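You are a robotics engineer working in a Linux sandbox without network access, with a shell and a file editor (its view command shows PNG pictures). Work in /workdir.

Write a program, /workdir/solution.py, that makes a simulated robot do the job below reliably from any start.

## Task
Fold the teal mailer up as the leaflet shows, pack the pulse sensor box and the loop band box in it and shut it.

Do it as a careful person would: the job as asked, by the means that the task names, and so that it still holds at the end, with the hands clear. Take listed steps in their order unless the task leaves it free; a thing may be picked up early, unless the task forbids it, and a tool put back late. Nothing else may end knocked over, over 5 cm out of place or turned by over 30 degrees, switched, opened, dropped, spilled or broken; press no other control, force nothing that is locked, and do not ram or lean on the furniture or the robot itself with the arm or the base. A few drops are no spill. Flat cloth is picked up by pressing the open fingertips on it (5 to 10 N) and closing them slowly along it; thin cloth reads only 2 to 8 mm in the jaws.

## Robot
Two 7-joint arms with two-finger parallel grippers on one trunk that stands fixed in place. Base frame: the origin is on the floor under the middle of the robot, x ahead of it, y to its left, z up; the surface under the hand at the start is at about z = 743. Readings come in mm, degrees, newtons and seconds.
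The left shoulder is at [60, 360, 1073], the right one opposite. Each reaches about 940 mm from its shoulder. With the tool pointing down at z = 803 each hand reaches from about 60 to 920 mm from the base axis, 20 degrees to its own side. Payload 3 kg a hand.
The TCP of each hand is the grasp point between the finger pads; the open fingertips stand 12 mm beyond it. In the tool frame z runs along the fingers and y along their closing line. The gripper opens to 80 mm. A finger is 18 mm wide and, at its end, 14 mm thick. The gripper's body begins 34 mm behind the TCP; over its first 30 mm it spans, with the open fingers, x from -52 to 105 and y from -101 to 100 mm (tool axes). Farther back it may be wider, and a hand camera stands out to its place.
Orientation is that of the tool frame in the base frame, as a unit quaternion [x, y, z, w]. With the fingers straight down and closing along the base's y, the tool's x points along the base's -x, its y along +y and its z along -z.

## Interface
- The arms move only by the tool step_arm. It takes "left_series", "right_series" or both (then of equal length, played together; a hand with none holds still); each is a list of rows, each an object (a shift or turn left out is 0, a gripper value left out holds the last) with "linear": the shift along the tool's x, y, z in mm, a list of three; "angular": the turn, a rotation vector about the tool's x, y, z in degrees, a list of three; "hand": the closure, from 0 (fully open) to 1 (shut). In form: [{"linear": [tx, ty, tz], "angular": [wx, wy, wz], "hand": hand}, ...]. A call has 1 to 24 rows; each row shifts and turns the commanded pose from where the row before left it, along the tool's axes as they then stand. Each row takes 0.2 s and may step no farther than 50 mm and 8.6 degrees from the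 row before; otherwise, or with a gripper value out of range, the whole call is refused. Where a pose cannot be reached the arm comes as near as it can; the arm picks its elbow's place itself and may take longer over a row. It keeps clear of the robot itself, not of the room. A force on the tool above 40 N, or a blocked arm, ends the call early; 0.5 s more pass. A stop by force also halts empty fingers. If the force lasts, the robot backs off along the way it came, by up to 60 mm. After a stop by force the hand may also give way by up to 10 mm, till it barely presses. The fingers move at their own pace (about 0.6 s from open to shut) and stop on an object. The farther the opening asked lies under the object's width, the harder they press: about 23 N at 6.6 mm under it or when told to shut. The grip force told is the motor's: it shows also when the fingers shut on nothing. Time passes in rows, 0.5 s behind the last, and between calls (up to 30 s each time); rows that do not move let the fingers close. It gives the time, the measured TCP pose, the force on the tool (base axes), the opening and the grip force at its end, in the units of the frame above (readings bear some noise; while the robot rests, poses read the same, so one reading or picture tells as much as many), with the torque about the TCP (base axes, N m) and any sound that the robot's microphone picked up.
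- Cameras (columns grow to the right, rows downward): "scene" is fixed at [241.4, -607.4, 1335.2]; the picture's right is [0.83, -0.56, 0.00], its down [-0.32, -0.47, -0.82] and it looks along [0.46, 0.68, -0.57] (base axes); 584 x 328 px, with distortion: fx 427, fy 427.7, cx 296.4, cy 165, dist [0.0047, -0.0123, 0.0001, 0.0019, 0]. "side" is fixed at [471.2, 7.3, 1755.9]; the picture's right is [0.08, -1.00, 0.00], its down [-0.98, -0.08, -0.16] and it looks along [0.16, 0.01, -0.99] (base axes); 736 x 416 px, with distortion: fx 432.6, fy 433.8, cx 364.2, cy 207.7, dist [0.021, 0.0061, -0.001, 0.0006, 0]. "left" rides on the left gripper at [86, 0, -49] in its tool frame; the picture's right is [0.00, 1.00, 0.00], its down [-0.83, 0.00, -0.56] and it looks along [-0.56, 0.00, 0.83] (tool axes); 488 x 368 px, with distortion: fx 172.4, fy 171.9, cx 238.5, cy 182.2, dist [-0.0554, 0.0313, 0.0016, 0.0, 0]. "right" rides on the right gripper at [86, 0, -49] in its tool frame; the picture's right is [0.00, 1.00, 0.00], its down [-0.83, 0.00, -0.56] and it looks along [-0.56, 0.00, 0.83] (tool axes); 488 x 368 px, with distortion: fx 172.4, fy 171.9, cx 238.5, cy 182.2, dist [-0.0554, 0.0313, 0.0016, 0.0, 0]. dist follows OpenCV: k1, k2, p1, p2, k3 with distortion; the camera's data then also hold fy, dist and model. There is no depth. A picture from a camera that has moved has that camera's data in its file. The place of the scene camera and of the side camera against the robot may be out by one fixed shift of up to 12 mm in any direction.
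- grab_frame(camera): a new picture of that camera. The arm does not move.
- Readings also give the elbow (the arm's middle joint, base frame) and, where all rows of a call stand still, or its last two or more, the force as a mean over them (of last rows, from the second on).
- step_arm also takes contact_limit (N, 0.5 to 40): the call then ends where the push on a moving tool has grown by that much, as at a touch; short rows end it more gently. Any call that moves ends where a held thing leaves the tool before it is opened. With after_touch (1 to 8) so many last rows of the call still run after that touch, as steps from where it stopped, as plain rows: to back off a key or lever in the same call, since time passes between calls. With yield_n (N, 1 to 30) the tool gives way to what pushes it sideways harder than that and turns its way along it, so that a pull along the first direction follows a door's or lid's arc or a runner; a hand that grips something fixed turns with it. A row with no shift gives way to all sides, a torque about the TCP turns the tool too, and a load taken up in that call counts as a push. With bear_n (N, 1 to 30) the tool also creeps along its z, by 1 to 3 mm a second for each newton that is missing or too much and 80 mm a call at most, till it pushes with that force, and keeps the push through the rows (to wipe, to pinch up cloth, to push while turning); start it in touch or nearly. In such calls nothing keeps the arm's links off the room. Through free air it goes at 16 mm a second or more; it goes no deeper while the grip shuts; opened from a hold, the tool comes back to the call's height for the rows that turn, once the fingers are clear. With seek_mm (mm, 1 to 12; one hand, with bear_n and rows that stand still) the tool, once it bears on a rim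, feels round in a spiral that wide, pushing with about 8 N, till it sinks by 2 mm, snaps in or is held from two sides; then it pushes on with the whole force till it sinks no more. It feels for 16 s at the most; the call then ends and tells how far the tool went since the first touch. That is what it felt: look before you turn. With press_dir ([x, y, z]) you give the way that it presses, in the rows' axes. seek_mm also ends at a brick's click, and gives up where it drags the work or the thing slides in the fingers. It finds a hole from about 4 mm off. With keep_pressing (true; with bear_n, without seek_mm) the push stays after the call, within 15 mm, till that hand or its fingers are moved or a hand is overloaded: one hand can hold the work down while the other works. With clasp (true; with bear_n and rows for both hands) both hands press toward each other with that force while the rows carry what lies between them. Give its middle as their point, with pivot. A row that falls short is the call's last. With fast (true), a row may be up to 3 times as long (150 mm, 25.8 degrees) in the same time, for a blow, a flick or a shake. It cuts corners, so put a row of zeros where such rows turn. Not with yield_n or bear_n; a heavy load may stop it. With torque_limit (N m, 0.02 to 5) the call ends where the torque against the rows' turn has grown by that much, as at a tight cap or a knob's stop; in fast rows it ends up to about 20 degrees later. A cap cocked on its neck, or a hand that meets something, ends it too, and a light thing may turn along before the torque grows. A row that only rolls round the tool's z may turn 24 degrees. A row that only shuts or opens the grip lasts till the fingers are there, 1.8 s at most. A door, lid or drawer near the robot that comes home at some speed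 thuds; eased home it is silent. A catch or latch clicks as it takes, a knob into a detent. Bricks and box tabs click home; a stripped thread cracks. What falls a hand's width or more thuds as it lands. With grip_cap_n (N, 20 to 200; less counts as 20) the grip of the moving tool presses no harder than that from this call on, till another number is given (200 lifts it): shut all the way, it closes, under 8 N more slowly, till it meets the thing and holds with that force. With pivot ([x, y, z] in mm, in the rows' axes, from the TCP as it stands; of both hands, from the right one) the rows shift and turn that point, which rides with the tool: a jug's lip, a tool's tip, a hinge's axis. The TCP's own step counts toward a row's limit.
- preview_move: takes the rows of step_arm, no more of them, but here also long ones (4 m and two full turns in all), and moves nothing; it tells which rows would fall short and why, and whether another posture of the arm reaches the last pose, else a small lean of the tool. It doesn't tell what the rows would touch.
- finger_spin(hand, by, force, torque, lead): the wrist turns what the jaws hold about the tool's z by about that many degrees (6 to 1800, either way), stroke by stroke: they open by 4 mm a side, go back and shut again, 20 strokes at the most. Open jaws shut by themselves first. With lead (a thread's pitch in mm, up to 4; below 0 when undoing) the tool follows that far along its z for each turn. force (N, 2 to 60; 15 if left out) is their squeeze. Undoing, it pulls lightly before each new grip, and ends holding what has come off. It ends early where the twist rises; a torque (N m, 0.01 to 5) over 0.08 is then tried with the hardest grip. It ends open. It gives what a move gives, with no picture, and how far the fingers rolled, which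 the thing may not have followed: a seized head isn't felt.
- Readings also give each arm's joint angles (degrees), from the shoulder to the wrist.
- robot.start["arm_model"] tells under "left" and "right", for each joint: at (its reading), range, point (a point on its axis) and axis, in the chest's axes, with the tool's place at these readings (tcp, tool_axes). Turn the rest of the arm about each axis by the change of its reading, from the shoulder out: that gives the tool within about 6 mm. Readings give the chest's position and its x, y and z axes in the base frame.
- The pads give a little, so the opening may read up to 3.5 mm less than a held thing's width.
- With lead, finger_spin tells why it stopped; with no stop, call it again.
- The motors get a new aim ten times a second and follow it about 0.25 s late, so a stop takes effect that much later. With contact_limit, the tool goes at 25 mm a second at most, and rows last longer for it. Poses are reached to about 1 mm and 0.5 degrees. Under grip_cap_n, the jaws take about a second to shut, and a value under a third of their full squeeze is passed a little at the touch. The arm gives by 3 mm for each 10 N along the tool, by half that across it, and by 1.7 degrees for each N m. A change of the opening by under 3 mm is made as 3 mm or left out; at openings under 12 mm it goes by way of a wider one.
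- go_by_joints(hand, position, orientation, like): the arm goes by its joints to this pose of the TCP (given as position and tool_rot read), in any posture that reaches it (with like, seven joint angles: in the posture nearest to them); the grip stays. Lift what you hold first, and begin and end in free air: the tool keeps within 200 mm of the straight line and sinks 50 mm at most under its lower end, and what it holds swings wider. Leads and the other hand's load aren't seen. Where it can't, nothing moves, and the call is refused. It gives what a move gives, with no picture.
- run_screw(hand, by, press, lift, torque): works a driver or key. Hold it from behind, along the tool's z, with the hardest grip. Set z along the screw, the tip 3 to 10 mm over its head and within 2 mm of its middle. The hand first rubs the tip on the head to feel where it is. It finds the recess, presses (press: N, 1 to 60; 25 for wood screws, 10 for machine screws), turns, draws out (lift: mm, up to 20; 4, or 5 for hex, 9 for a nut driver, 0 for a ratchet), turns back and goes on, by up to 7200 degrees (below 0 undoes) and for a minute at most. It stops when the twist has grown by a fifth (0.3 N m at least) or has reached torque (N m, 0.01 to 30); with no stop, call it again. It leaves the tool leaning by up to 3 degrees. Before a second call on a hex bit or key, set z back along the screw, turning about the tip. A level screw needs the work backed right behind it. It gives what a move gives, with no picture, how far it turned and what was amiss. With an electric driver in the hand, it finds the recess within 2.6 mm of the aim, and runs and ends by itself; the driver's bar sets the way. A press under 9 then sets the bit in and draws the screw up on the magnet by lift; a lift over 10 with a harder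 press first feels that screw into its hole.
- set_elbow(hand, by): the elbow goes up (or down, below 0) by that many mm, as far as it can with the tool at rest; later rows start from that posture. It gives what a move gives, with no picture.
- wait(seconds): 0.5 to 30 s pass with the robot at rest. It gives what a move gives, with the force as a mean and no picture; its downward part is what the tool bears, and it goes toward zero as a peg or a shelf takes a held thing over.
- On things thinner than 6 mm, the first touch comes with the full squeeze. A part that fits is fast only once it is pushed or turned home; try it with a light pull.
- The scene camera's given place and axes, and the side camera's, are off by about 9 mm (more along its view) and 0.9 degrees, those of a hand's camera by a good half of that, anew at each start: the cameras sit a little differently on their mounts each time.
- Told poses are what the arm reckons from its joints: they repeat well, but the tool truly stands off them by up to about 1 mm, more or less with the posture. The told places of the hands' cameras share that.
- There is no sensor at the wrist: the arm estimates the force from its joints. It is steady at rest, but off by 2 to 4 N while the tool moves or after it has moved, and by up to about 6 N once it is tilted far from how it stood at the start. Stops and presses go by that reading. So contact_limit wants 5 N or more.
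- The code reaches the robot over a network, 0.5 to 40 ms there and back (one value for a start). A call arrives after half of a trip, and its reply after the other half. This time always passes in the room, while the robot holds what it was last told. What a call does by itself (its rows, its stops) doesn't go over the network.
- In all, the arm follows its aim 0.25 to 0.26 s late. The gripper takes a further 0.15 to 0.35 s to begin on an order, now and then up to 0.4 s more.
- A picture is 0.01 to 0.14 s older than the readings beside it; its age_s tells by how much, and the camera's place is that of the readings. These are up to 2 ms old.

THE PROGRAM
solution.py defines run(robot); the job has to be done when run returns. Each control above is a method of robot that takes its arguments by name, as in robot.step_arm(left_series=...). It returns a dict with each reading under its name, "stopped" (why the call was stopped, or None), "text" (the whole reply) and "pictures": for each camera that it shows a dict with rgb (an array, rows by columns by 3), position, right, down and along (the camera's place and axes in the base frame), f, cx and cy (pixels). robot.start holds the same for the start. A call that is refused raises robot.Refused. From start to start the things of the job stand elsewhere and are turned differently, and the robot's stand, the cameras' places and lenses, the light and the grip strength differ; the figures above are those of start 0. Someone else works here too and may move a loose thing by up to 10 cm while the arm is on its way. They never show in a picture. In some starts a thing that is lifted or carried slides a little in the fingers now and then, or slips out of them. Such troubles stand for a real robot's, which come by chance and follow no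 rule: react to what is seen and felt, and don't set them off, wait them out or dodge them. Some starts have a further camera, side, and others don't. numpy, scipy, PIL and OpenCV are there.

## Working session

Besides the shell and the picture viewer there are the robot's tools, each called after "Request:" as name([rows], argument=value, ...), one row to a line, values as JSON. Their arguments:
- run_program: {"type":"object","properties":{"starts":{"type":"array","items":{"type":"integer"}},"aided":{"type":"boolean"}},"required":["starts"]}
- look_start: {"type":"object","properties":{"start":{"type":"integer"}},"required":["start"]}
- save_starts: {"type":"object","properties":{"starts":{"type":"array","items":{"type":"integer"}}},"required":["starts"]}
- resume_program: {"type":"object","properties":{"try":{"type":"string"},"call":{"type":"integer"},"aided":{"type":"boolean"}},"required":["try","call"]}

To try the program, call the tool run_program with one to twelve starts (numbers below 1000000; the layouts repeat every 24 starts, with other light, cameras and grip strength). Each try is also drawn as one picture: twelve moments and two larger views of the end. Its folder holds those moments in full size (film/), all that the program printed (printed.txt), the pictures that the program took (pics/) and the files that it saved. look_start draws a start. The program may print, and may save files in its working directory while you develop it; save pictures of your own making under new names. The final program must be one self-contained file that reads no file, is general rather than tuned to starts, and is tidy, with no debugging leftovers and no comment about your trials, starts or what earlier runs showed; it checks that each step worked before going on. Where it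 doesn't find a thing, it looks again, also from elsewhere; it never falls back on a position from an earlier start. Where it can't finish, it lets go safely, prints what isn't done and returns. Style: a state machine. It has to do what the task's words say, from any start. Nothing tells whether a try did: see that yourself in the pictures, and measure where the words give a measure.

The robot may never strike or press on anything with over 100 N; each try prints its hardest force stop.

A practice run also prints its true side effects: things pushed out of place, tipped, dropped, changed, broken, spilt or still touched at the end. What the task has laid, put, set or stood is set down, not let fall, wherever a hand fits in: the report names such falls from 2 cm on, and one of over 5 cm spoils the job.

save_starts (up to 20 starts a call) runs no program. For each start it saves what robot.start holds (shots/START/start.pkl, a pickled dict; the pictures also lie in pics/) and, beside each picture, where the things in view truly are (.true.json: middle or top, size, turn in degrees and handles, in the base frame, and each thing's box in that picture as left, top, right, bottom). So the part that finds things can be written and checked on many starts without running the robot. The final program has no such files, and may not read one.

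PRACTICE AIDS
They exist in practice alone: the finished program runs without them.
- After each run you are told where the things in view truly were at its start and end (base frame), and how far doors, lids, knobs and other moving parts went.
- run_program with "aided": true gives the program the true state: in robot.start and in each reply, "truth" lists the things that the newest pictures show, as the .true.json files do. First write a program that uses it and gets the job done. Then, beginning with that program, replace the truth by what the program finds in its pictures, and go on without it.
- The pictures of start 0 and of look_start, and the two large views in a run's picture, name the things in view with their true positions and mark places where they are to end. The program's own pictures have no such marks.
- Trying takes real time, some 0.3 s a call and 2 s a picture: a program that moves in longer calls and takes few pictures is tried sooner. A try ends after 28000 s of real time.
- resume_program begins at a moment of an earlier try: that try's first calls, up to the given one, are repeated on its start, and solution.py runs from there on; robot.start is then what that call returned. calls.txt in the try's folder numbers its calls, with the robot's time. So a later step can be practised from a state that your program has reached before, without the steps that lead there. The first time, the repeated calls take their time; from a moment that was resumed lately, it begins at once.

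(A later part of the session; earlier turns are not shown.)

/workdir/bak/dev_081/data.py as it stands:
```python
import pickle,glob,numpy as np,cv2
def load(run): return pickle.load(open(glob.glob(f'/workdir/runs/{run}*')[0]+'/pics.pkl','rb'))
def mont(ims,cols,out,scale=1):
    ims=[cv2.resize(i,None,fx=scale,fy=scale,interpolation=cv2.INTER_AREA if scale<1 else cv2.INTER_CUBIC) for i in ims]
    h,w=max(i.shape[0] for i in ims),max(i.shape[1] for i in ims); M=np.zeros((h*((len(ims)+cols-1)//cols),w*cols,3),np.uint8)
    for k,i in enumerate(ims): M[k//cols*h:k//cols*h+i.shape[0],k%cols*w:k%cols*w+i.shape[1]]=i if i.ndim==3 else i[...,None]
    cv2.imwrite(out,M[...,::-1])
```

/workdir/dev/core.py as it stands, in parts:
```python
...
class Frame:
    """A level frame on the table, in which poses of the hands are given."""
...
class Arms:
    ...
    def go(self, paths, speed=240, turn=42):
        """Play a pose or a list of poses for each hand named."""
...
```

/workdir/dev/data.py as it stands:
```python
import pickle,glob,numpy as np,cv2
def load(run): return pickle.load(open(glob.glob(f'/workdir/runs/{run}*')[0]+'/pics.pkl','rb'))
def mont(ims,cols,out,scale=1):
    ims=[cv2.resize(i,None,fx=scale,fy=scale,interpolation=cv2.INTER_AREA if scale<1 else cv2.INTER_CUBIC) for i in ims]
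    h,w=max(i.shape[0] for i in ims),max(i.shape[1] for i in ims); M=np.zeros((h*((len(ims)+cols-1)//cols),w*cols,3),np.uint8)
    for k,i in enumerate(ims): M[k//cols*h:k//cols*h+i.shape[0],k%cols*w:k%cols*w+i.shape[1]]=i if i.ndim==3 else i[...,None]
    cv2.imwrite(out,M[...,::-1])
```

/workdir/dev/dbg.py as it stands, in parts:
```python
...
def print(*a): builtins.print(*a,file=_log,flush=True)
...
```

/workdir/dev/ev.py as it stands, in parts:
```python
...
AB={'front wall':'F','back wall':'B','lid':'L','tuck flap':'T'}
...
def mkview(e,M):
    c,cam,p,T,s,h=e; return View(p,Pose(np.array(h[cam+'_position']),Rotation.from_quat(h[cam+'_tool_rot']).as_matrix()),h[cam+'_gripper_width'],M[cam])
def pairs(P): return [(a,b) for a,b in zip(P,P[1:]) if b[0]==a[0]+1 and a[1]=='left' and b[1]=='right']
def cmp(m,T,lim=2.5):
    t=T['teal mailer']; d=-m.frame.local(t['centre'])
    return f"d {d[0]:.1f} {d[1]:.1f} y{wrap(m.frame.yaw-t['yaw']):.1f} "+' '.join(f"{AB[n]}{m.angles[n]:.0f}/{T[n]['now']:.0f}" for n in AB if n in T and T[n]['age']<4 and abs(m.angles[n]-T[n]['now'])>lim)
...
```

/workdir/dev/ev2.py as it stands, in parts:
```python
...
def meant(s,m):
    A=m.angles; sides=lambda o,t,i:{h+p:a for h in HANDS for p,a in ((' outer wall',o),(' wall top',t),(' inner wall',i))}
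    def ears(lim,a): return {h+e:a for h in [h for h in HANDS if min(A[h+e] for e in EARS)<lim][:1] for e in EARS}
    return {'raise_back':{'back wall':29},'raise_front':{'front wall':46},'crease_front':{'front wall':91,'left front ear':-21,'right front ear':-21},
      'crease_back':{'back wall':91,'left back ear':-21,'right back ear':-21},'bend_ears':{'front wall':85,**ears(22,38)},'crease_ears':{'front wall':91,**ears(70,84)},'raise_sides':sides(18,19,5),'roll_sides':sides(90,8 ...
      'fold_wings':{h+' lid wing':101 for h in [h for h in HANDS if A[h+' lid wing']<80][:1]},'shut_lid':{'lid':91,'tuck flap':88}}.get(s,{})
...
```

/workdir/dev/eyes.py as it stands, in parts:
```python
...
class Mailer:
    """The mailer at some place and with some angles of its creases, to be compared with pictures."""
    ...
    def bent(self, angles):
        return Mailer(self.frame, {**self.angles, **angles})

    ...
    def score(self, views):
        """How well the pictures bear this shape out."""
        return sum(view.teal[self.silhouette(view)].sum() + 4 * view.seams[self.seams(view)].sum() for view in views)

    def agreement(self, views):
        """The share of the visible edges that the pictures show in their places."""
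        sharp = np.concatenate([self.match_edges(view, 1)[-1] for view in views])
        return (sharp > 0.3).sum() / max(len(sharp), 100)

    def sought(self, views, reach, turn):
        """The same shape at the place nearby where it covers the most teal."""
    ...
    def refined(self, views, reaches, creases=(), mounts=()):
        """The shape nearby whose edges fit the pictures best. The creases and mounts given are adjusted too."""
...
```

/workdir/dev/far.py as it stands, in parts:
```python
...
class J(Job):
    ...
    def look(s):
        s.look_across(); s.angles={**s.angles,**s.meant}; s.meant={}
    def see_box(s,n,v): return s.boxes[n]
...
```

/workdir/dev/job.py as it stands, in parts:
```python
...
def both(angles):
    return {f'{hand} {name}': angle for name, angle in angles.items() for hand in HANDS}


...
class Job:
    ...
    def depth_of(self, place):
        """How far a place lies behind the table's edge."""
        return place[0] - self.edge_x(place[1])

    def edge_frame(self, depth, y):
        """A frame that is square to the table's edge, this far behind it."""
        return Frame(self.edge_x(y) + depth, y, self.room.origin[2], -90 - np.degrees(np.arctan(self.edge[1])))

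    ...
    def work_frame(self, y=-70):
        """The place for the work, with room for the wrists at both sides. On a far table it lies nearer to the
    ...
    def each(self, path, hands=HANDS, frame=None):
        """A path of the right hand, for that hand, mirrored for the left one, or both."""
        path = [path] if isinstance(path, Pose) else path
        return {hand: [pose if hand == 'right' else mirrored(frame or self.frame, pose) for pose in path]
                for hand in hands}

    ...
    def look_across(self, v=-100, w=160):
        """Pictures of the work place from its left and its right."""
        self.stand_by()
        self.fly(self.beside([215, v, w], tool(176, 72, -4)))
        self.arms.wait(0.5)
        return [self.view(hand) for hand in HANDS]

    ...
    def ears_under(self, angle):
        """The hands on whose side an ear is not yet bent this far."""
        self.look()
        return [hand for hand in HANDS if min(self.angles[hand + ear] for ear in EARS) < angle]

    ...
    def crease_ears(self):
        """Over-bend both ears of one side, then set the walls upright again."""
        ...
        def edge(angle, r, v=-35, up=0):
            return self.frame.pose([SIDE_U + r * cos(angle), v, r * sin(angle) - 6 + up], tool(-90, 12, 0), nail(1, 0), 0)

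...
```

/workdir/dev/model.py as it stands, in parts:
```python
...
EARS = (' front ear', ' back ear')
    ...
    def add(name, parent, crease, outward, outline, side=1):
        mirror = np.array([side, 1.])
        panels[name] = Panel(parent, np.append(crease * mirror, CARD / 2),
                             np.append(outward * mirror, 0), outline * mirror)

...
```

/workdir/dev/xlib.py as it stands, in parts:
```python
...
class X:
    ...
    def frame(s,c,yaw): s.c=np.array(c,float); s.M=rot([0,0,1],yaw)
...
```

```bash
cd /workdir && sed -n 1,230p dev/eyes.py; cat dev/ev2.py
```

```text
class View:
    """A picture of a hand's camera. The mount, which all pictures of that camera share, tells by
    how much the camera is shifted and turned from its told place."""

    def __init__(self, picture, hand, opening, mount):
        self.rgb = np.asarray(picture['rgb'], np.float32)
        self.position = np.array(picture['position'], float)
        self.axes = np.array([picture[key] for key in ('right', 'down', 'along')], float)
        self.focus = np.array([picture['f'], picture.get('fy', picture['f'])])
        self.centre = np.array([picture['cx'], picture['cy']])
        self.dist = picture.get('dist', np.zeros(5))
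        self.mount = mount
        self.clear = self.beside_hand(hand, opening)
        self.tint = self.rgb[..., 1] - self.rgb[..., 0]
        red, green, blue = np.moveaxis(np.log(cv2.GaussianBlur(self.rgb, (0, 0), 0.6) + 4), -1, 0)
        self.redness, self.yellowness = red - green, green - blue
        self.teal = np.where(closed(-self.redness) > 0.35, 1, -1).astype(np.float32) * self.clear
        # A cut edge in front of other card shows as a thin line that is not teal.
        self.seams = (1 - np.maximum(self.tint, 0) / np.maximum(closed(self.tint), 1) - 0.08) * (self.teal > 0)

    def beside_hand(self, hand, opening):
        """1 for the pixels that the hand itself does not cover."""
        xy = (np.indices(self.rgb.shape[1::-1]).T - self.centre) / self.focus
        rays = (xy @ self.axes[:2] + self.axes[2]) @ hand.R
        eye = (self.position - hand.p) @ hand.R
        _, y, z = np.moveaxis(eye + rays * (10 - eye[0]) / np.minimum(rays[..., :1], -1e-3), -1, 0)
        finger = (z < TIP + 5) & (abs(y) > 0.38 * opening - 2) & (abs(y) < opening / 2 + 26 - z / 2)
        return 1 - (finger | (z < -29)).astype(np.float32)

    def pixels(self, points):
        d = ((points - self.position) @ self.axes.T - self.mount[:3]) @ rot(self.mount[3:], 1)
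        depth = np.maximum(d[..., 2], 1e-3)
        x, y = d[..., 0] / depth, d[..., 1] / depth
        k1, k2, p1, p2, k3 = self.dist
        r2 = np.minimum(x * x + y * y, 3.5)
        gain = 1 + r2 * (k1 + r2 * (k2 + r2 * k3))
        bent = np.stack([x * gain + 2 * p1 * x * y + p2 * (r2 + 2 * x * x),
                         y * gain + 2 * p2 * x * y + p1 * (r2 + 2 * y * y)], -1)
        return np.clip(bent, -9, 9) * self.focus + self.centre

    def sample(self, image, points):
        return pick(image, self.pixels(points))


def pick(image, pixels):
    return cv2.remap(image, pixels.astype(np.float32), None, cv2.INTER_LINEAR)


def closed(image):
    return cv2.morphologyEx(image, cv2.MORPH_CLOSE, np.ones((5, 5)))


def unit(vectors):
    return vectors / (np.linalg.norm(vectors, axis=-1, keepdims=True) + 1e-9)


def within(panel, points):
    """Which points of the flat blank lie on a panel."""
    sides = np.roll(panel.outline, 1, 0) - panel.outline
    normals = sides[:, ::-1] * (1, -1)
    beyond = points[..., :2] @ normals.T > (panel.outline * normals).sum(1)
    return beyond.all(-1) | ~beyond.any(-1)


def edge_marks():
    """Points along the panels' cut edges and creases: panel number, place, outward direction, whether on a crease."""
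    marks = []
    for k, panel in enumerate(PANELS.values()):
        for a, b in zip(panel.outline, np.roll(panel.outline, 1, 0)):
            outward = unit((b - a)[::-1] * (1, -1))
            outward *= np.sign(outward @ (a - panel.outline.mean(0)))
            for p in np.linspace(a, b, 2 + int(np.linalg.norm(b - a) / MARK_STEP))[1:-1]:
                beyond = [name for name, other in PANELS.items() if within(other, p + outward)]
                if beyond in ([], [panel.parent]):
                    marks.append((k, (*p, CARD / 2), (*outward, 0), bool(beyond)))
    return [np.array(column) for column in zip(*marks)]


MARK_STEP = 5
MARKS = edge_marks()


class Mailer:
    """The mailer at some place and with some angles of its creases, to be compared with pictures."""

    def __init__(self, frame, angles):
        self.frame, self.angles = frame, angles
        places = fold(angles)
        self.R = np.array([frame.R @ places[name][0] for name in PANELS])
        self.t = frame.world([places[name][1] for name in PANELS])

    def bent(self, angles):
        return Mailer(self.frame, {**self.angles, **angles})

    def world(self, panels, points):
        return np.einsum('nij,nj->ni', self.R[panels], points) + self.t[panels]

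    def visible_edges(self, view):
        """The marks that a camera sees, with their pixels and their outward directions in the picture."""
        panels, points, outward, crease = MARKS
        eyes = np.einsum('kji,kj->ki', self.R, view.position - self.t)
        sight, along = eyes[panels] - points, np.cross(outward, (0, 0, 1))
        rim = unit(np.cross(along, sight))
        points = points + CARD / 2 * np.where(crease[:, None], rim * np.sign((rim * outward).sum(1))[:, None],
                                              np.sign(sight) * (0, 0, 1))
        world = self.world(panels, points)
        facing = dict(zip(PANELS, eyes[:, 2] > CARD / 2))
        seen = ~crease | np.array([facing[name] != facing.get(PANELS[name].parent) for name in PANELS])[panels]
        for k, panel in enumerate(PANELS.values()):
            local = (world - self.t[k]) @ self.R[k]
            part = ([[0.2], [CARD - 0.2]] - local[:, 2]) / (eyes[k, 2] - local[:, 2])
            covers = (part > 0.003) & (part < 1) & within(panel, local + part[..., None] * (eyes[k] - local))
            seen &= ~covers.any(0) | (panels == k)
        pixels, ahead, aside = (view.pixels(self.world(panels, points + d)) for d in (0, along, outward))
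        normals = unit((ahead - pixels)[:, ::-1] * (1, -1))
        normals *= np.sign((normals * (aside - pixels)).sum(1))[:, None]
        seen &= pick(view.clear, pixels + np.multiply.outer((-4, 0, 4), normals)).min(0) == 1
        return seen, points[seen], pixels[seen], normals[seen]

    def match_edges(self, view, reach):
        """For the visible marks: where within reach the teal ends most sharply, and how sharply (0 to 1)."""
        marks, points, pixels, normals = self.visible_edges(view)
        panels = MARKS[0][marks]
        if not len(panels):
            return panels, points, pixels, normals, np.zeros(0)
        offsets = np.arange(-2 * reach - 1, 2 * reach + 1.1, 0.25)
        across, along = offsets[:, None] * normals[:, None], normals[:, ::-1] * (1, -1)
        profiles = sum(pick(view.tint, (pixels + k * along)[:, None] + across) for k in (-1, 0, 1)) / 3
        drops = profiles[:, :-6] - profiles[:, 6:]
        peaks = (drops[:, 1:-1] >= drops[:, :-2]) & (drops[:, 1:-1] >= drops[:, 2:])
        sharp = peaks * np.clip(2 * drops[:, 1:-1] / np.maximum(profiles[:, 1:-7], 30) - 0.15, 0, 1)
        sharp *= (profiles[:, :-8] > 12) * np.exp(-(offsets[4:-4] / reach) ** 2 / 2)
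        return panels, points, pixels + offsets[4:-4][sharp.argmax(1), None] * normals, normals, sharp.max(1)

    def silhouette(self, view):
        mask = np.zeros(view.teal.shape, np.uint8)
        for R, t, panel in zip(self.R, self.t, PANELS.values()):
            corners = view.pixels(panel.outline @ R[:, :2].T + t + R[:, 2] * CARD / 2)
            cv2.fillConvexPoly(mask, np.round(corners * 16).astype(np.int32), 1, shift=4)
        return mask > 0

    def seams(self, view):
        """The pixels near which the cut edges that face a camera lie."""
        marks = self.visible_edges(view)[0]
        panels, points, outward, crease = (column[marks] for column in MARKS)
        world = self.world(panels, points)
        shown = ~crease & ((unit(view.position - world) * (self.world(panels, points + outward) - world)).sum(1) > 0.1)
        mask = np.zeros(view.teal.shape, np.uint8)
        places = np.round(view.pixels(world[shown])[:, ::-1]).astype(int)
        mask[tuple(np.clip(places, 0, np.array(mask.shape) - 1).T)] = 1
        return cv2.dilate(mask, None) > 0

    def score(self, views):
        """How well the pictures bear this shape out."""
        return sum(view.teal[self.silhouette(view)].sum() + 4 * view.seams[self.seams(view)].sum() for view in views)

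    def agreement(self, views):
        """The share of the visible edges that the pictures show in their places."""
        sharp = np.concatenate([self.match_edges(view, 1)[-1] for view in views])
        return (sharp > 0.3).sum() / max(len(sharp), 100)

    def sought(self, views, reach, turn):
        """The same shape at the place nearby where it covers the most teal."""
        panels, points, outward, _ = (column[::3] for column in MARKS)
        body = self.frame.local(self.world(panels, points - outward * np.resize((2, 6, 12, 24), (len(panels), 1))))
        frame = self.frame
        for reach, stride, turn, notch in ((reach, 16, turn, 8), (16, 4, 8, 2)):
            shifts = np.mgrid[-reach:reach + 1:stride, -reach:reach + 1:stride, 0:1].reshape(3, -1).T
            options = []
            for twist in range(-turn, turn + 1, notch):
                points = Frame(*frame.origin, frame.yaw + twist).world(body) + shifts[:, None]
                gain = sum(view.sample(view.teal, points).mean(1) for view in views)
                gain -= 3e-4 * (np.linalg.norm(shifts, axis=1) + 2 * abs(twist))
                options.append((gain.max(), *(frame.origin + shifts[gain.argmax()]), wrap(frame.yaw + twist)))
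            frame = Frame(*max(options)[1:])
        return Mailer(frame, self.angles)

    def refined(self, views, reaches, creases=(), mounts=()):
        """The shape nearby whose edges fit the pictures best. The creases and mounts given are adjusted too."""
        start = np.concatenate([self.frame.origin, [self.frame.yaw], [self.angles[name] for name in creases], *mounts])
        play = np.array([20, 20, 10 * bool(mounts), 10] + [3] * len(creases) + [5, 5, 5, .6, .6, .6] * len(mounts))
        free = np.diag(play)[play > 0]

        def shape(change):
            place, angles, *shifts = np.split(start + change @ free, [4, 4 + len(creases), 10 + len(creases)])
            for mount, shift in zip(mounts, shifts):
                mount[:] = shift
            return Mailer(Frame(*place), {**self.angles, **dict(zip(creases, angles))})

        def misfit(change):
            mailer = shape(change)
            return np.concatenate([((view.pixels(mailer.world(panels, points)) - found) * normals).sum(1)
                                   for view, (panels, points, found, normals, _) in zip(views, matches)])

        change, nudges = np.zeros(len(free)), np.eye(len(free))
        for reach in reaches:
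            matches = [shape(change).match_edges(view, reach) for view in views]
            miss = misfit(change)
            slopes = np.array([misfit(change + 0.01 * nudge) - miss for nudge in nudges]) / 0.01
            weights = np.concatenate([match[-1] for match in matches]) ** 2 / (reach ** 2 + 4 * miss ** 2)
            change -= np.linalg.solve(slopes * weights @ slopes.T + nudges, slopes * weights @ miss + change)
        return shape(change)

    def followed(self, views, meant, loose):
        """The mailer as the pictures show it after a step that was meant to bring some creases to given angles."""
        def best(options):
            return max(options, key=lambda option: option.score(views))

        options = []
        for guess in [self.bent(meant), self][:1 + bool(meant)]:
            mailer = best(start.refined(views, (8, 6, 4, 3, 2), {'back wall'} & {*loose})
                          for start in (guess, guess.sought(views, 112, 40)))
            for name in meant:
                low, high = sorted((self.angles[name], meant[name]))
                mailer = best([mailer] + [mailer.bent({name: angle}) for angle in np.arange(low - 10, high + 9, 4)])
            options.append(mailer.refined(views, (3, 2, 1.5, 1, 1), loose))
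        return best(options)


def table_edge(views, z):
    """The table's front edge as its x at y = 0 and its slope."""
    xs, ys = np.arange(300, 900, 2.), np.arange(-500, 501, 5.)
    grid = np.stack(np.broadcast_arrays(xs[:, None], ys, z), -1)
    votes = 0
    for view in views:
        top = cv2.GaussianBlur(view.sample(view.rgb, grid), (0, 0), 1)
        r, g, b = np.moveaxis(np.log(top + 4), -1, 0)
        warm = (r - b > 0.15) & (r > 4)
        ref = [np.median(c[150:][warm[150:]]) for c in (r - g, g - b, g)]
        table = (abs(r - g - ref[0]) < .08) & (abs(g - b - ref[1]) < .1) & (abs(g - ref[2]) < .35)
exec(open('/workdir/dev/ev.py').read())
from multiprocessing import Pool
def meant(s,m):
    A=m.angles; sides=lambda o,t,i:{h+p:a for h in HANDS for p,a in ((' outer wall',o),(' wall top',t),(' inner wall',i))}
    def ears(lim,a): return {h+e:a for h in [h for h in HANDS if min(A[h+e] for e in EARS)<lim][:1] for e in EARS}
    return {'raise_back':{'back wall':29},'raise_front':{'front wall':46},'crease_front':{'front wall':91,'left front ear':-21,'right front ear':-21},
      'crease_back':{'back wall':91,'left back ear':-21,'right back ear':-21},'bend_ears':{'front wall':85,**ears(22,38)},'crease_ears':{'front wall':91,**ears(70,84)},'raise_sides':sides(18,19,5),'roll_sides':sides(90,88,92),
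      'fold_wings':{h+' lid wing':101 for h in [h for h in HANDS if A[h+' lid wing']<80][:1]},'shut_lid':{'lid':91,'tuck flap':88}}.get(s,{})
def one(run):
    cv2.setNumThreads(1); Q=pairs(load(run)); m,M,V=calib(Q); out=[run]; R=[]
    for q in Q[2:]:
        V=[mkview(e,M) for e in q]; t0=time.time(); s=q[0][4]; T=q[1][3]
        if s=='arrange': m=m.sought(V,160,64)
        late=s in('roll_sides','pack','fold_wings','shut_lid'); mt=meant(s,m)
        if s=='roll_sides': m=m.bent({n:90 for n in CREASES if 'lid' not in n and 'tuck' not in n}); mt={}
        m=m.followed(V,mt,[n for n in CREASES if ('lid' in n or 'tuck' in n if late else 'top' not in n)]); R.append((q[0][0],tuple(m.frame.origin)+(m.frame.yaw,),m.angles))
        if '/' in cmp(m,T,4.5) or m.agreement(V)<.6 or abs(m.frame.local(T['teal mailer']['centre'])[:2]).max()>2.4: out.append(f'{q[0][0]} {s[:2]+s[-4:]} a{m.agreement(V):.2f} '+cmp(m,T,4.5))
    pickle.dump((M,R),open(f'/tmp/fit_{run}.pkl','wb')); return ' | '.join(out)
if __name__=='__main__':
    for o in Pool(2).map(one,sys.argv[1:]): print(o)
```

```bash
cd /workdir && cat dev/ev.py; grep -h " see " runs/080*/log.txt runs/076*/log.txt | awk '{print substr($3,1,3)}' | sort | uniq -c
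```

```text
import sys,time; sys.path.insert(0,'/workdir/dev')
from data import *
for f in ('core','model','eyes'): exec(open(f'/workdir/dev/{f}.py').read())
np.set_printoptions(suppress=True,linewidth=200,precision=1)
AB={'front wall':'F','back wall':'B','lid':'L','tuck flap':'T'}
for a in HANDS:
    for b,c in (('front ear','f'),('back ear','b'),('outer wall','o'),('wall top','t'),('inner wall','i'),('lid wing','w')): AB[a+' '+b]=a[0]+c
def mkview(e,M):
    c,cam,p,T,s,h=e; return View(p,Pose(np.array(h[cam+'_position']),Rotation.from_quat(h[cam+'_tool_rot']).as_matrix()),h[cam+'_gripper_width'],M[cam])
def pairs(P): return [(a,b) for a,b in zip(P,P[1:]) if b[0]==a[0]+1 and a[1]=='left' and b[1]=='right']
def cmp(m,T,lim=2.5):
    t=T['teal mailer']; d=-m.frame.local(t['centre'])
    return f"d {d[0]:.1f} {d[1]:.1f} y{wrap(m.frame.yaw-t['yaw']):.1f} "+' '.join(f"{AB[n]}{m.angles[n]:.0f}/{T[n]['now']:.0f}" for n in AB if n in T and T[n]['age']<4 and abs(m.angles[n]-T[n]['now'])>lim)
def draw(m,v,k=3,box=(100,0,400,300)):
    im=cv2.resize(v.rgb.astype('u1'),None,fx=k,fy=k,interpolation=cv2.INTER_CUBIC); px=m.visible_edges(v)[2]; sh=m.match_edges(v,1)[-1]
    for p,s in zip(px,sh): cv2.circle(im,tuple(np.round(((p+.5)*k-.5)*8).astype(int)),10,(255,255,0) if s>.3 else (255,0,255),-1,cv2.LINE_AA,3)
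    return im[box[1]*k:box[3]*k,box[0]*k:box[2]*k]
def calib(Q):
    M={h:np.zeros(6) for h in HANDS}; V=[mkview(e,M) for q in Q[:3] for e in q]
    m=Mailer(Frame(630,-60,740),dict.fromkeys(CREASES,0.)).sought(V[:4],256,176)
    m=m.refined(V,(8,6,4,4,3,2,2,1.5,1,1),mounts=list(M.values()))
    return m,M,V
      1 0.5
     45 0.6
    280 0.7
    160 0.8
      2 0.9
```

```bash
cd /workdir
dev/rep eyes.py <<'E'
    def followed(self, views, meant, loose):
        """The mailer as the pictures show it after a step that was meant to bring some creases to given angles."""
        def best(options):
            return max(options, key=lambda option: option.score(views))

=====
    def followed(self, views, meant, loose):
        """The mailer as the pictures show it after a step that was meant to bring some creases to given angles.
        If that fits badly, the creases of the large panels are searched too."""
        def best(options):
            return max(options, key=lambda option: option.score(views))

        def swept(mailer, name, low, high):
            return best([mailer] + [mailer.bent({name: angle}) for angle in np.arange(low, high, 4)])

#####
                mailer = best([mailer] + [mailer.bent({name: angle}) for angle in np.arange(low - 10, high + 9, 4)])
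            options.append(mailer.refined(views, (3, 2, 1.5, 1, 1), loose))
        return best(options)
=====
                mailer = swept(mailer, name, low - 10, high + 9)
            options.append(mailer.refined(views, (3, 2, 1.5, 1, 1), loose))
        mailer = best(options)
        for name in ('back wall', 'lid', 'front wall', 'tuck flap', 'left outer wall', 'right outer wall'):
            if name in loose and mailer.agreement(views) < 0.65:
                other = swept(mailer, name, mailer.angles[name] - 40, mailer.angles[name] + 41)
                other = other.refined(views, (4, 3, 2, 1.5, 1, 1), loose)
                if other.agreement(views) > mailer.agreement(views) + 0.05:
                    mailer = best([mailer, other])
        return mailer
E
dev/rep job.py <<'E'
        self.meant = {'front wall': 91, **{worker[0] + ear: 85 for ear in EARS}}
=====
        self.meant = {'front wall': 91, 'back wall': 91, **{worker[0] + ear: 85 for ear in EARS}}
E
cat > dev/ev3.py <<'E'
"""ev3.py RUN..: rerun every look of a dev run with one large panel's prior off"""
exec(open('/workdir/dev/ev.py').read())
import glob,os
from multiprocessing import Pool
OLD={}; exec(''.join(open(f'/workdir/bak/dev_081/{f}.py').read() for f in ('core','model','eyes')),OLD)
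def one(run):
    cv2.setNumThreads(1); Q=pairs(load(run)); out=[run]; done=set(); rng=np.random.default_rng(1)
    for m in sorted((pickle.load(open(f,'rb')) for f in glob.glob(f'/workdir/runs/{run}/mem_*.pkl')),key=lambda m:(m['calls'],-len(m['job']['meant']))):
        J=m['job']; q=next((q for q in Q if 0<q[0][0]-m['calls']<8),None)
        if not q or q[0][0] in done or m['state'] in('survey','clear_space','arrange'): continue
        done.add(q[0][0]); V=[mkview(e,J['mounts']) for e in q]; T=q[1][3]; A=dict(J['angles']); mt=dict(J['meant'])
        n=rng.choice([n for n in ('back wall','back wall','lid','front wall','tuck flap') if n in J['loose']]); d=rng.choice([-25,-15,15,25])*int(os.environ.get('P',1))
        A[n]+=d
        if n in mt: mt[n]+=d
        r=[]
        for C in (OLD['Mailer'],Mailer):
            t0=time.time(); x=C(Frame(*J['frame']),A).followed(V,mt,J['loose']); r.append(f"{x.agreement(V):.2f} {AB[n]}{x.angles[n]:.0f} {' '.join(cmp(x,T,5).split()[4:])}")
        if r[0]!=r[1] or x.agreement(V)<.65 or '/' in r[1]: out.append(f"{m['state']} {AB[n]}{d:+d}: {r[0]}"+(f" -> {r[1]} ({time.time()-t0:.0f}s)" if r[0]!=r[1] else ''))
    return '\n  '.join(out)
if __name__=='__main__':
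    for o in Pool(3).map(one,sys.argv[1:]): print(o)
E
P=0 python3 dev/ev3.py 091_start214 080_start203; python3 dev/ev3.py 080_start200 080_start205 080_start210
```

```text
091_start214
  crease_ears B+0: 0.33 B80 B80/73 lf62/71 -> 0.68 B72 lf63/71 (2s)
  crease_ears B+0: 0.46 B73 B73/91 -> 0.78 B91  (1s)
  crease_ears F+0: 0.48 F89 B74/91 -> 0.77 F89  (2s)
  raise_sides B+0: 0.43 B76 B76/88 -> 0.73 B89  (1s)
  raise_sides T+0: 0.44 T3 B75/88 -> 0.73 T4  (1s)
  raise_sides T+0: 0.42 T3 B76/88 -> 0.71 T4  (1s)
  raise_sides T+0: 0.44 T3 B75/88 -> 0.75 T3  (1s)
  raise_sides L+0: 0.43 L-1 B75/88 -> 0.73 L-1  (1s)
  raise_sides B+0: 0.43 B75 B75/88 -> 0.73 B89  (1s)
  raise_sides B+0: 0.42 B76 B76/88 -> 0.72 B89  (1s)
080_start203
080_start200
  crease_front B-25: 0.47 B6 B6/28 lf-21/-27 -> 0.77 B28  (2s)
  crease_ears B+25: 0.48 B111 B111/92 -> 0.76 B92  (2s)
  crease_ears B-15: 0.47 B79 B79/92 -> 0.75 B92  (3s)
  raise_sides F+15: 0.63 F106 F106/92 -> 0.68 F96  (2s)
  raise_sides B-25: 0.49 B65 B65/87 -> 0.77 B87  (3s)
  roll_sides T+25: 0.55 T27  -> 0.69 T3  (1s)
  pack T+15: 0.60 T16  -> 0.73 T5  (1s)
  pack T-15: 0.63 T-13  -> 0.69 T-10  (1s)
  fold_wings L+25: 0.44 L24 L24/1 lw18/103 -> 0.67 L1 lw18/103 (2s)
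  fold_wings L-15: 0.42 L-14 L-14/1 rw66/102 -> 0.65 L1 rw66/102 (2s)
  shut_lid L-15: 0.65 L85 L85/91
080_start205
  crease_front B-25: 0.47 B4 B4/27 -> 0.77 B27  (2s)
  crease_back T+25: 0.72 T23 rf-9/-16
  crease_ears B+25: 0.13 B109 F75/90 B109/92 lf35/84 lb48/84 -> 0.25 B104 F75/90 B104/92 lf35/84 lb48/84 (5s)
  crease_ears B-15: 0.46 B80 B80/92 -> 0.70 B93 lf79/84 (2s)
  raise_sides F+15: 0.59 F103 F103/89 -> 0.71 F90  (2s)
  raise_sides B-25: 0.42 B64 B64/86 -> 0.69 B86  (3s)
  roll_sides T+25: 0.59 T27  -> 0.71 T3  (1s)
  pack T+15: 0.59 T17  -> 0.67 T2  (1s)
  pack T-15: 0.58 T-13  -> 0.68 T2  (1s)
  pack L+25: 0.45 L23 L23/0 -> 0.73 L-1  (1s)
  pack L-15: 0.53 L-16 L-16/0 -> 0.76 L-1  (1s)
  fold_wings L-15: 0.48 L-16 L-16/0 lw63/101 -> 0.67 L0 lw63/101 (2s)
  shut_lid L-15: 0.56 L85 L85/91 -> 0.62 L85 L85/91 (2s)
080_start210
  raise_back L+15: 0.81 L6 L6/1
  crease_front B-25: 0.52 B5 B5/28 -> 0.83 B27  (2s)
  bend_ears B-15: 0.48 B77 B77/86 lb46/40 -> 0.76 B87  (3s)
  bend_ears T-15: 0.62 T-16  -> 0.69 T2  (4s)
  crease_ears B+25: 0.17 B105 F76/92 B105/91 lf46/85 lb63/84 -> 0.30 B104 F43/92 B104/91 L-7/1 lf46/85 lb63/84 lw6/0 (5s)
  crease_ears B-15: 0.48 B79 B79/91 rf79/84 -> 0.76 B92 rf79/84 (2s)
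  raise_sides F+15: 0.61 F106 F106/92 -> 0.67 F93  (2s)
  raise_sides B-25: 0.47 B64 B64/85 -> 0.78 B86  (3s)
  roll_sides T+25: 0.60 T27  -> 0.74 T3  (1s)
  pack T+15: 0.64 T17  -> 0.76 T7  (1s)
  fold_wings L+25: 0.35 L23 L23/1 lw-0/102 -> 0.72 L1 lw-0/102 (2s)
  fold_wings L-15: 0.47 L-13 L-13/0 rw98/103 -> 0.76 L1  (2s)
  shut_lid L-15: 0.76 L85 L85/91
```

```bash
cd /workdir && python3 - <<'E'
s=open('dev/eyes.py').read()
a=s.index("        def swept(mailer, name, low, high):"); b=s.index("def table_edge")
s=s[:a]+'''        def swept(mailer, name, low, high):
            return best([mailer] + [mailer.bent({name: angle}) for angle in np.arange(low, high, 4)])

        def settled(mailer):
            for name in meant:
                low, high = sorted((self.angles[name], meant[name]))
                mailer = swept(mailer, name, low - 10, high + 9)
            return mailer.refined(views, (3, 2, 1.5, 1, 1), loose)

        def placed(guess):
            return best(start.refined(views, (8, 6, 4, 3, 2), {'back wall'} & {*loose})
                        for start in (guess, guess.sought(views, 112, 40)))

        found = best(settled(placed(guess)) for guess in [self.bent(meant), self][:1 + bool(meant)])
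        for name in ('back wall', 'lid', 'front wall', 'tuck flap', 'left outer wall', 'right outer wall'):
            if name in loose and found.agreement(views) < 0.65:
                other = settled(swept(found, name, found.angles[name] - 40, found.angles[name] + 41))
                if other.agreement(views) > found.agreement(views) + 0.05:
                    found = best([found, other])
        return found


'''+s[b:]
open('dev/eyes.py','w').write(s)
E
P=0 python3 dev/ev3.py 091_start214 080_start20{1,2,3,4,6,7,8,9} | cut -c1-110; python3 dev/ev3.py 080_start200 080_start205 080_start210 | grep -e '->.*/'
```

```text
091_start214
  crease_ears B+0: 0.33 B80 B80/73 lf62/71 -> 0.69 B73  (3s)
  crease_ears B+0: 0.46 B73 B73/91 -> 0.78 B91  (2s)
  crease_ears F+0: 0.48 F89 B74/91 -> 0.76 F89  (3s)
  raise_sides B+0: 0.43 B76 B76/88 -> 0.73 B89  (1s)
  raise_sides T+0: 0.44 T3 B75/88 -> 0.73 T4  (1s)
  raise_sides T+0: 0.42 T3 B76/88 -> 0.71 T4  (1s)
  raise_sides T+0: 0.44 T3 B75/88 -> 0.75 T3  (1s)
  raise_sides L+0: 0.43 L-1 B75/88 -> 0.73 L-1  (1s)
  raise_sides B+0: 0.43 B75 B75/88 -> 0.73 B89  (1s)
  raise_sides B+0: 0.42 B76 B76/88 -> 0.72 B89  (1s)
080_start201
080_start202
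080_start203
080_start204
  crease_ears B+0: 0.74 B92 lf82/87
080_start206
  roll_sides T+0: 0.65 T3 
080_start207
080_start208
  crease_front B+0: 0.80 B27 rf-1/-13
  crease_back T+0: 0.86 T2 rf-1/-13
  bend_ears B+0: 0.82 B88 rf-1/-13
080_start209
  shut_lid L+0: 0.66 L98 L98/91
  fold_wings L+25: 0.44 L24 L24/1 lw18/103 -> 0.71 L1 lw108/103 (2s)
  crease_front B-25: 0.47 B4 B4/27 -> 0.75 B27 rf-8/-16 (3s)
  crease_ears B+25: 0.13 B109 F75/90 B109/92 lf35/84 lb48/84 -> 0.31 B103 F63/90 B103/92 lf66/84 lb56/84 (8s)
  crease_ears B-15: 0.46 B80 B80/92 -> 0.70 B93 lf79/84 (3s)
```

```bash
cd /workdir && python3 - <<'E'
import glob,pickle
print(sorted(round(min(a['front wall'],a['back wall'])) for f in glob.glob('runs/0[78]*/mem_raise_sides.pkl') for a in [pickle.load(open(f,'rb'))['job']['angles']]))
E
dev/rep job.py <<'E'
        worker = self.ears_under(70)[:1]
        if not worker:
            return 'raise_sides'
=====
        worker = self.ears_under(70)[:1]
        if not worker and min(self.angles['front wall'], self.angles['back wall']) > 81:
            return 'raise_sides'
        worker = worker or ['right']
E
dev/mk 091_start214 raise_sides
```

```text
[87, 88, 88, 88, 88, 89, 89, 90, 90, 90, 90, 90, 90, 90, 90, 90, 90, 90, 90, 90, 90, 90, 91, 91, 91, 91, 91, 91, 91, 91]
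resume 091_start214 call 274
```

Request:
resume_program(try="091_start214", call=274, aided=true)

```text
start 214: the program ran to its end; ended at 972 s after 188 calls; force stops 1, the hardest at 52 N; side effects: none; picture: runs/092_start214/film.png
truly, at the start (base frame, mm): teal mailer middle [773.0, 54.0, 751.0], turned -61.0 degrees; pulse sensor box middle [821.0, 321.0, 759.0], turned 117.0 degrees; teal mailer inside top [776.0, 56.0, 753.0], turned -61.0 degrees; loop band box middle [739.0, -363.0, 758.0], turned 117.0 degrees; teal mailer left inner wall middle [677.0, 225.0, 751.0], turned to 0.0 degrees (shut 90.0, open 0.0); teal mailer left front ear middle [640.0, 116.0, 751.0], turned to -0.0 degrees (shut 90.0, open 0.0); teal mailer left wall top middle [693.0, 196.0, 751.0], turned to 0.0 degrees (shut 90.0, open 0.0); teal mailer left outer wall middle [710.0, 166.0, 751.0], turned to -0.0 degrees (shut 90.0, open 0.0); teal mailer left back ear middle [789.0, 200.0, 751.0], turned to 0.0 degrees (shut 90.0, open 0.0); teal mailer front wall middle [697.0, 11.0, 751.0], turned to 0.0 degrees (shut 90.0, open 0.0); teal mailer right front ear middle [757.0, -93.0, 751.0], turned to -0.0 degrees (shut 90.0, open 0.0); teal mailer back wall middle [849.0, 97.0, 751.0], turned to -0.0 degrees (shut 90.0, open 0.0); teal mailer left lid wing middle [870.0, 234.0, 751.0], turned to 0.0 degrees (shut 90.0, open 0.0); teal mailer right inner wall middle [869.0, -117.0, 751.0], turned to 0.0 degrees (shut 90.0, open 0.0); teal mailer right wall top middle [853.0, -88.0, 751.0], turned to 0.0 degrees (shut 90.0, open 0.0); teal mailer right outer wall middle [836.0, -58.0, 751.0], turned to -0.0 degrees (shut 90.0, open 0.0)
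truly, at the end (base frame, mm): teal mailer middle [721.0, -75.0, 751.0], turned -96.0 degrees; pulse sensor box middle [730.0, -39.0, 762.0], turned 174.0 degrees; teal mailer inside top [725.0, -76.0, 753.0], turned -96.0 degrees; loop band box middle [722.0, -110.0, 761.0], turned 174.0 degrees; teal mailer right lid wing middle [766.0, -190.0, 868.0], turned to 0.0 degrees (shut 90.0, open 0.0); teal mailer tuck flap middle [778.0, -81.0, 949.0], turned to 0.9 degrees (shut 90.0, open 0.0); teal mailer right wall top middle [711.0, -170.0, 813.0], turned to 86.0 degrees (shut 90.0, open 0.0); teal mailer lid middle [778.0, -81.0, 867.0], turned to 0.1 degrees (shut 90.0, open 0.0); teal mailer right front ear middle [679.0, -167.0, 781.0], turned to 89.5 degrees (shut 90.0, open 0.0); teal mailer right inner wall middle [711.0, -166.0, 783.0], turned to 93.3 degrees (shut 90.0, open 0.0); teal mailer right outer wall middle [710.0, -173.0, 782.0], turned to 89.6 degrees (shut 90.0, open 0.0); teal mailer front wall middle [664.0, -69.0, 782.0], turned to 89.5 degrees (shut 90.0, open 0.0); teal mailer left lid wing middle [789.0, 28.0, 868.0], turned to -0.0 degrees (shut 90.0, open 0.0); teal mailer back wall middle [777.0, -81.0, 782.0], turned to 89.5 degrees (shut 90.0, open 0.0); teal mailer left wall top middle [731.0, 19.0, 813.0], turned to 88.4 degrees (shut 90.0, open 0.0); teal mailer left back ear middle [762.0, 16.0, 781.0], turned to 89.5 degrees (shut 90.0, open 0.0)
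truly, parts that move: teal mailer left inner wall turns from 90 (shut) to 0 (open) degrees: 0 at the start, 0 to 106.5 on the way, 90.9 at the end; teal mailer left front ear turns from 90 (shut) to 0 (open) degrees: -0 at the start, -44.6 to 143.5 on the way, 89.5 at the end; teal mailer left wall top turns from 90 (shut) to 0 (open) degrees: 0 at the start, -0.2 to 97.7 on the way, 88.4 at the end; teal mailer left outer wall turns from 90 (shut) to 0 (open) degrees: -0 at the start, -4 to 90.4 on the way, 89.5 at the end; teal mailer left back ear turns from 90 (shut) to 0 (open) degrees: 0 at the start, -38.7 to 150 on the way, 89.5 at the end; teal mailer front wall turns from 90 (shut) to 0 (open) degrees: 0 at the start, -0.5 to 152.3 on the way, 89.5 at the end; teal mailer right front ear turns from 90 (shut) to 0 (open) degrees: -0 at the start, -44.6 to 143.8 on the way, 89.5 at the end; teal mailer back wall turns from 90 (shut) to 0 (open) degrees: -0 at the start, -0 to 150.5 on the way, 89.5 at the end
```

```bash
cd /workdir && cat runs/092_start214/log.txt | cut -c1-200 | grep -n "fold_wings" | head -1;  grep -v "^ *[0-9]* \(carry\|==\|see\)" runs/092_start214/log.txt | cut -c1-200 | grep -A2 '!' | head -24; LIM=650 python3 dev/far.py | tail -22
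```

```text
38:379 == fold_wings t=807 | moved -1,-1,-1 y1 t0 | F89 B89 lf90 lb90 lo90 lt88 li91 rf90 rb90 ro90 rt88 ri91
  ! 315 heard: click, click
315 pressed 19.0 True rlag -1.5,0.5,9.4 rgrip 9.4/17N | moved -2,1,-1 y-1 t0 | B88 rt82 ri98
318 seated rlag -2.4,-0.3,10.6 | rt89 ri91
--
  ! 327 heard: click, click
327 pressed 21.6 True llag 0.9,0.7,9.7 lgrip 9.6/16N | moved 0,2,-1 y0 t0 | lt82 li98
330 seated llag 1.2,0.1,10.9 | moved -1,2,-1 y0 t0 | B89 lt89 li91
--
  ! 383 left hand out of reach, approached as far as the arm can: row 6 (row 6: the arm is stretched; short by 10.0 mm and 0.0 degrees)
383 =TROUBLE rgrip 9.6/38N | F89 B89 lf90? lb90 lo89 lt88 li91? rf90 rb90 ro90 rt89 ri91
  in fold_wings:self.fly(self.each([sweep(-8, 90), sweep(-12)], worker)) [ 5. 86. -2. 28. 82. 88. 67.] [ 26.  37.  -8. 115.  -4.  15.  29.]
--
  ! 395 left hand out of reach, approached as far as the arm can: row 6 (row 6: the arm is stretched; short by 10.0 mm and 0.0 degrees)
395 =TROUBLE rgrip 9.6/38N | F89 B89 lf90? lb90 lo89 lt88 li91? rf90 rb90 ro90 rt88 ri92
  in fold_wings:self.fly(self.each([sweep(-8, 90), sweep(-12)], worker)) [ 6. 87. -7. 25. 87. 88. 68.] [ 28.  37. -10. 115.  -0.  16.  27.]
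--
  ! 407 left hand out of reach, approached as far as the arm can: row 6 (row 6: the arm is stretched; short by 10.0 mm and 0.0 degrees)
407 =TROUBLE rgrip 9.6/38N | F89 B89 lf90? lb90 lo89 lt88 li91? rf90 rb90 ro90 rt88 ri93
  in fold_wings:self.fly(self.each([sweep(-8, 90), sweep(-12)], worker)) [ 5. 87. -4. 26. 85. 88. 67.] [ 31.  38. -12. 115.   4.  15.  24.]
--
  ! 420 left hand out of reach, approached as far as the arm can: row 6 (row 6: the arm is stretched; short by 14.0 mm and 1.0 degrees)
420 =TROUBLE rgrip 9.6/38N | F90 B90 lf90? lb90 lo90 lt88 li91? rf90 rb90 ro90 rt87 ri93
  in fold_wings:self.fly(self.each([sweep(-8, 90), sweep(-12)], worker)) [ 2. 87. 10. 25. 70. 85. 69.] [ 33.  38. -14. 115.   7.  16.  22.]
--
raise_back r (690, 881, -204, 837) go({'right': [scoop(12, swing) for swing in between(32, 0, 4)]}, turn=
raise_back r (667, 883, -197, 825) go({'right': behind_lid(30)}, speed=40)
raise_back r (652, 867, -190, 868) go({'right': [behind_lid(a) for a in between(80, 28, 5)] + [behind_lid
crease_back r (659, 876, -194, 850) fly({'right': [behind_lid(start + 20, 110), behind_lid(start, 40), beh
crease_back r (653, 869, -191, 864) go({'right': [behind_lid(a) for a in between(start, 85, 7)]
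crease_back r (658, 684, -79, 797) go({'right': push(135)}, speed=50)
crease_back r (657, 683, -79, 795) go({'right': [push(142), push(149)]}, speed=12)
crease_back r (653, 677, -77, 787) go({'right': [push(155), push(161)]}, speed=1.3)
crease_back r (658, 684, -79, 797) go({'right': [push(135), frame.pose([35, 150, 70], tool(-90, 15, 0))]}
bend_ears l (684, 790, 70, 789) fly(each([poke(end, 175, 102), poke(end, 129, 102)], worker))
bend_ears l (678, 784, 71, 789) go(each(arc, worker), speed=35)
bend_ears l (662, 671, -65, 771) fly(each([press(90, v=-40), press(75), press(9), press(8, twist)], [ha
bend_ears l (664, 671, -65, 762) go(each(press(-depth, twist), [hand]), speed=8)
bend_ears r (661, 780, -263, 789) fly(each([poke(end, 175, 102), poke(end, 129, 102)], worker))
bend_ears r (652, 775, -218, 789) go(each(arc, worker), speed=35)
bend_ears l (662, 671, -65, 771) go(each([frame.pose([5, v, w], tool(-90 - twist))
crease_ears l (657, 706, 37, 790) fly(each([nudge(end, 122, 68), nudge(end, 86, 68)], worker))
crease_ears l (653, 702, 37, 790) go(each([nudge(end, 86, 55), nudge(end, 86, 64), nudge(end, 122, 64)],
shut_lid r (658, 729, -69, 1009) fly({'right': on_edge(0, 0, -20)})
shut_lid r (657, 729, -69, 1006) go({'right': on_edge(0, 0, 3)}, speed=15)
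shut_lid r (651, 727, -69, 986) go({'right': [on_edge(8, 4, 4), on_edge(3, 35, 7)]}, speed=12)
done 36
```

```bash
cd /workdir && dev/rep job.py <<'E'
        self.meant = both({'outer wall': 18, 'wall top': 19, 'inner wall': 5})
=====
        self.meant = both({'outer wall': 18, 'wall top': 19, 'inner wall': 5})
        back = self.depth_of(self.work_frame().origin) - 40
#####
        self.go(self.each(edge(9, 124, 45)), speed=40)
=====
        self.go(self.each(edge(9, 124, back)), speed=40)
#####
[edge(a, r, 45) for a, r in
=====
[edge(a, r, back) for a, r in
#####
[edge(a, 121, 45) for a in (60, 45, 30)] + [edge(30, 150, 45)]
=====
[edge(a, 121, back) for a in (60, 45, 30)] + [edge(30, 150, back)]
E
python3 - <<'E'
s=open('/workdir/dev/far.py').read()
s=s.replace("        s.look_across(); s.angles","        if s.meant.get('left outer wall')==18: s.frame=s.edge_frame(s.depth_of(s.work_frame().origin)+9,s.frame.origin[1])\n        s.look_across(); s.angles")
open('/workdir/dev/far.py','w').write(s)
E
LIM=680 python3 dev/far.py | tail -22
```

```text
work [651. -70. 750.] -106 depth 31
arrange r (702, 872, -115, 814) fly(poses([frame], 50))
arrange r (708, 872, -115, 773) fly(poses([frame], 9), speed=100)
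arrange r (710, 872, -115, 766) go(poses([frame], 0), speed=8)
arrange r (705, 868, -121, 764) go(poses(route, 0), speed=40)
raise_back r (697, 881, -205, 840) fly({'left': [seesaw(60), seesaw(8)], 'right': [scoop(30, 32), scoop(1
raise_back r (690, 881, -204, 837) go({'right': [scoop(12, swing) for swing in between(32, 0, 4)]}, turn=
bend_ears l (684, 790, 70, 789) fly(each([poke(end, 175, 102), poke(end, 129, 102)], worker))
fold_wings l (692, 801, 108, 867) fly(each([sweep(-8, 90), sweep(-12)], worker))
fold_wings l (684, 788, 61, 867) go(each([sweep(a) for a in between(0, 90, 6)] + [pinch(57, 9, 40)], wo
shut_lid r (700, 776, -69, 1009) fly({'right': on_edge(0, 0, -20)})
shut_lid r (699, 776, -69, 1006) go({'right': on_edge(0, 0, 3)}, speed=15)
shut_lid r (694, 774, -69, 986) go({'right': [on_edge(8, 4, 4), on_edge(3, 35, 7)]}, speed=12)
done 36
```

```bash
cd /workdir && dev/rep job.py <<'E'
        if self.angles['back wall'] > 83:
            depth, turn
=====
        if self.angles['back wall'] > 60:
            depth, turn
E
dev/mk 091_start214 raise_sides
```

```text
resume 091_start214 call 274
```

Request:
resume_program(try="091_start214", call=274, aided=true)

```text
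start 214: the program ran to its end; ended at 979 s after 156 calls; force stops 0; side effects: none; picture: runs/093_start214/film.png
truly, at the start (base frame, mm): teal mailer middle [773.0, 54.0, 751.0], turned -61.0 degrees; pulse sensor box middle [821.0, 321.0, 759.0], turned 117.0 degrees; teal mailer inside top [776.0, 56.0, 753.0], turned -61.0 degrees; loop band box middle [739.0, -363.0, 758.0], turned 117.0 degrees; teal mailer left inner wall middle [677.0, 225.0, 751.0], turned to 0.0 degrees (shut 90.0, open 0.0); teal mailer left front ear middle [640.0, 116.0, 751.0], turned to -0.0 degrees (shut 90.0, open 0.0); teal mailer left wall top middle [693.0, 196.0, 751.0], turned to 0.0 degrees (shut 90.0, open 0.0); teal mailer left outer wall middle [710.0, 166.0, 751.0], turned to -0.0 degrees (shut 90.0, open 0.0); teal mailer left back ear middle [789.0, 200.0, 751.0], turned to 0.0 degrees (shut 90.0, open 0.0); teal mailer front wall middle [697.0, 11.0, 751.0], turned to 0.0 degrees (shut 90.0, open 0.0); teal mailer right front ear middle [757.0, -93.0, 751.0], turned to -0.0 degrees (shut 90.0, open 0.0); teal mailer back wall middle [849.0, 97.0, 751.0], turned to -0.0 degrees (shut 90.0, open 0.0); teal mailer left lid wing middle [870.0, 234.0, 751.0], turned to 0.0 degrees (shut 90.0, open 0.0); teal mailer right inner wall middle [869.0, -117.0, 751.0], turned to 0.0 degrees (shut 90.0, open 0.0); teal mailer right wall top middle [853.0, -88.0, 751.0], turned to 0.0 degrees (shut 90.0, open 0.0); teal mailer right outer wall middle [836.0, -58.0, 751.0], turned to -0.0 degrees (shut 90.0, open 0.0)
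truly, at the end (base frame, mm): teal mailer middle [678.0, -75.0, 751.0], turned -97.0 degrees; pulse sensor box middle [687.0, -40.0, 762.0], turned 173.0 degrees; loop band box middle [678.0, -110.0, 761.0], turned 174.0 degrees; teal mailer right wall top middle [666.0, -169.0, 813.0], turned to 87.7 degrees (shut 90.0, open 0.0); teal mailer left front ear middle [658.0, 23.0, 781.0], turned to 89.5 degrees (shut 90.0, open 0.0); teal mailer left wall top middle [689.0, 20.0, 813.0], turned to 88.4 degrees (shut 90.0, open 0.0); teal mailer right outer wall middle [666.0, -173.0, 782.0], turned to 89.5 degrees (shut 90.0, open 0.0); teal mailer right inner wall middle [667.0, -166.0, 783.0], turned to 91.6 degrees (shut 90.0, open 0.0); teal mailer right lid wing middle [669.0, -156.0, 788.0], turned to 103.1 degrees (shut 90.0, open 0.0); teal mailer left outer wall middle [690.0, 23.0, 782.0], turned to 89.5 degrees (shut 90.0, open 0.0); teal mailer left inner wall middle [689.0, 16.0, 783.0], turned to 91.0 degrees (shut 90.0, open 0.0); teal mailer right back ear middle [697.0, -173.0, 780.0], turned to 89.5 degrees (shut 90.0, open 0.0); teal mailer left lid wing middle [689.0, 7.0, 788.0], turned to 102.0 degrees (shut 90.0, open 0.0); teal mailer left back ear middle [720.0, 16.0, 780.0], turned to 89.5 degrees (shut 90.0, open 0.0); teal mailer front wall middle [621.0, -68.0, 782.0], turned to 89.4 degrees (shut 90.0, open 0.0); teal mailer tuck flap middle [624.0, -68.0, 781.0], turned to 88.1 degrees (shut 90.0, open 0.0)
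truly, parts that move: teal mailer left inner wall turns from 90 (shut) to 0 (open) degrees: 0 at the start, 0 to 106.3 on the way, 91 at the end; teal mailer left front ear turns from 90 (shut) to 0 (open) degrees: -0 at the start, -0 to 90 on the way, 89.5 at the end; teal mailer left wall top turns from 90 (shut) to 0 (open) degrees: 0 at the start, -0.2 to 92.3 on the way, 88.4 at the end; teal mailer left outer wall turns from 90 (shut) to 0 (open) degrees: -0 at the start, -0 to 90.4 on the way, 89.5 at the end; teal mailer left back ear turns from 90 (shut) to 0 (open) degrees: 0 at the start, 0 to 90 on the way, 89.5 at the end; teal mailer front wall turns from 90 (shut) to 0 (open) degrees: 0 at the start, 0 to 89.6 on the way, 89.4 at the end; teal mailer right front ear turns from 90 (shut) to 0 (open) degrees: -0 at the start, -0 to 90 on the way, 89.5 at the end; teal mailer back wall turns from 90 (shut) to 0 (open) degrees: -0 at the start, -0 to 91.3 on the way, 90.9 at the end
```

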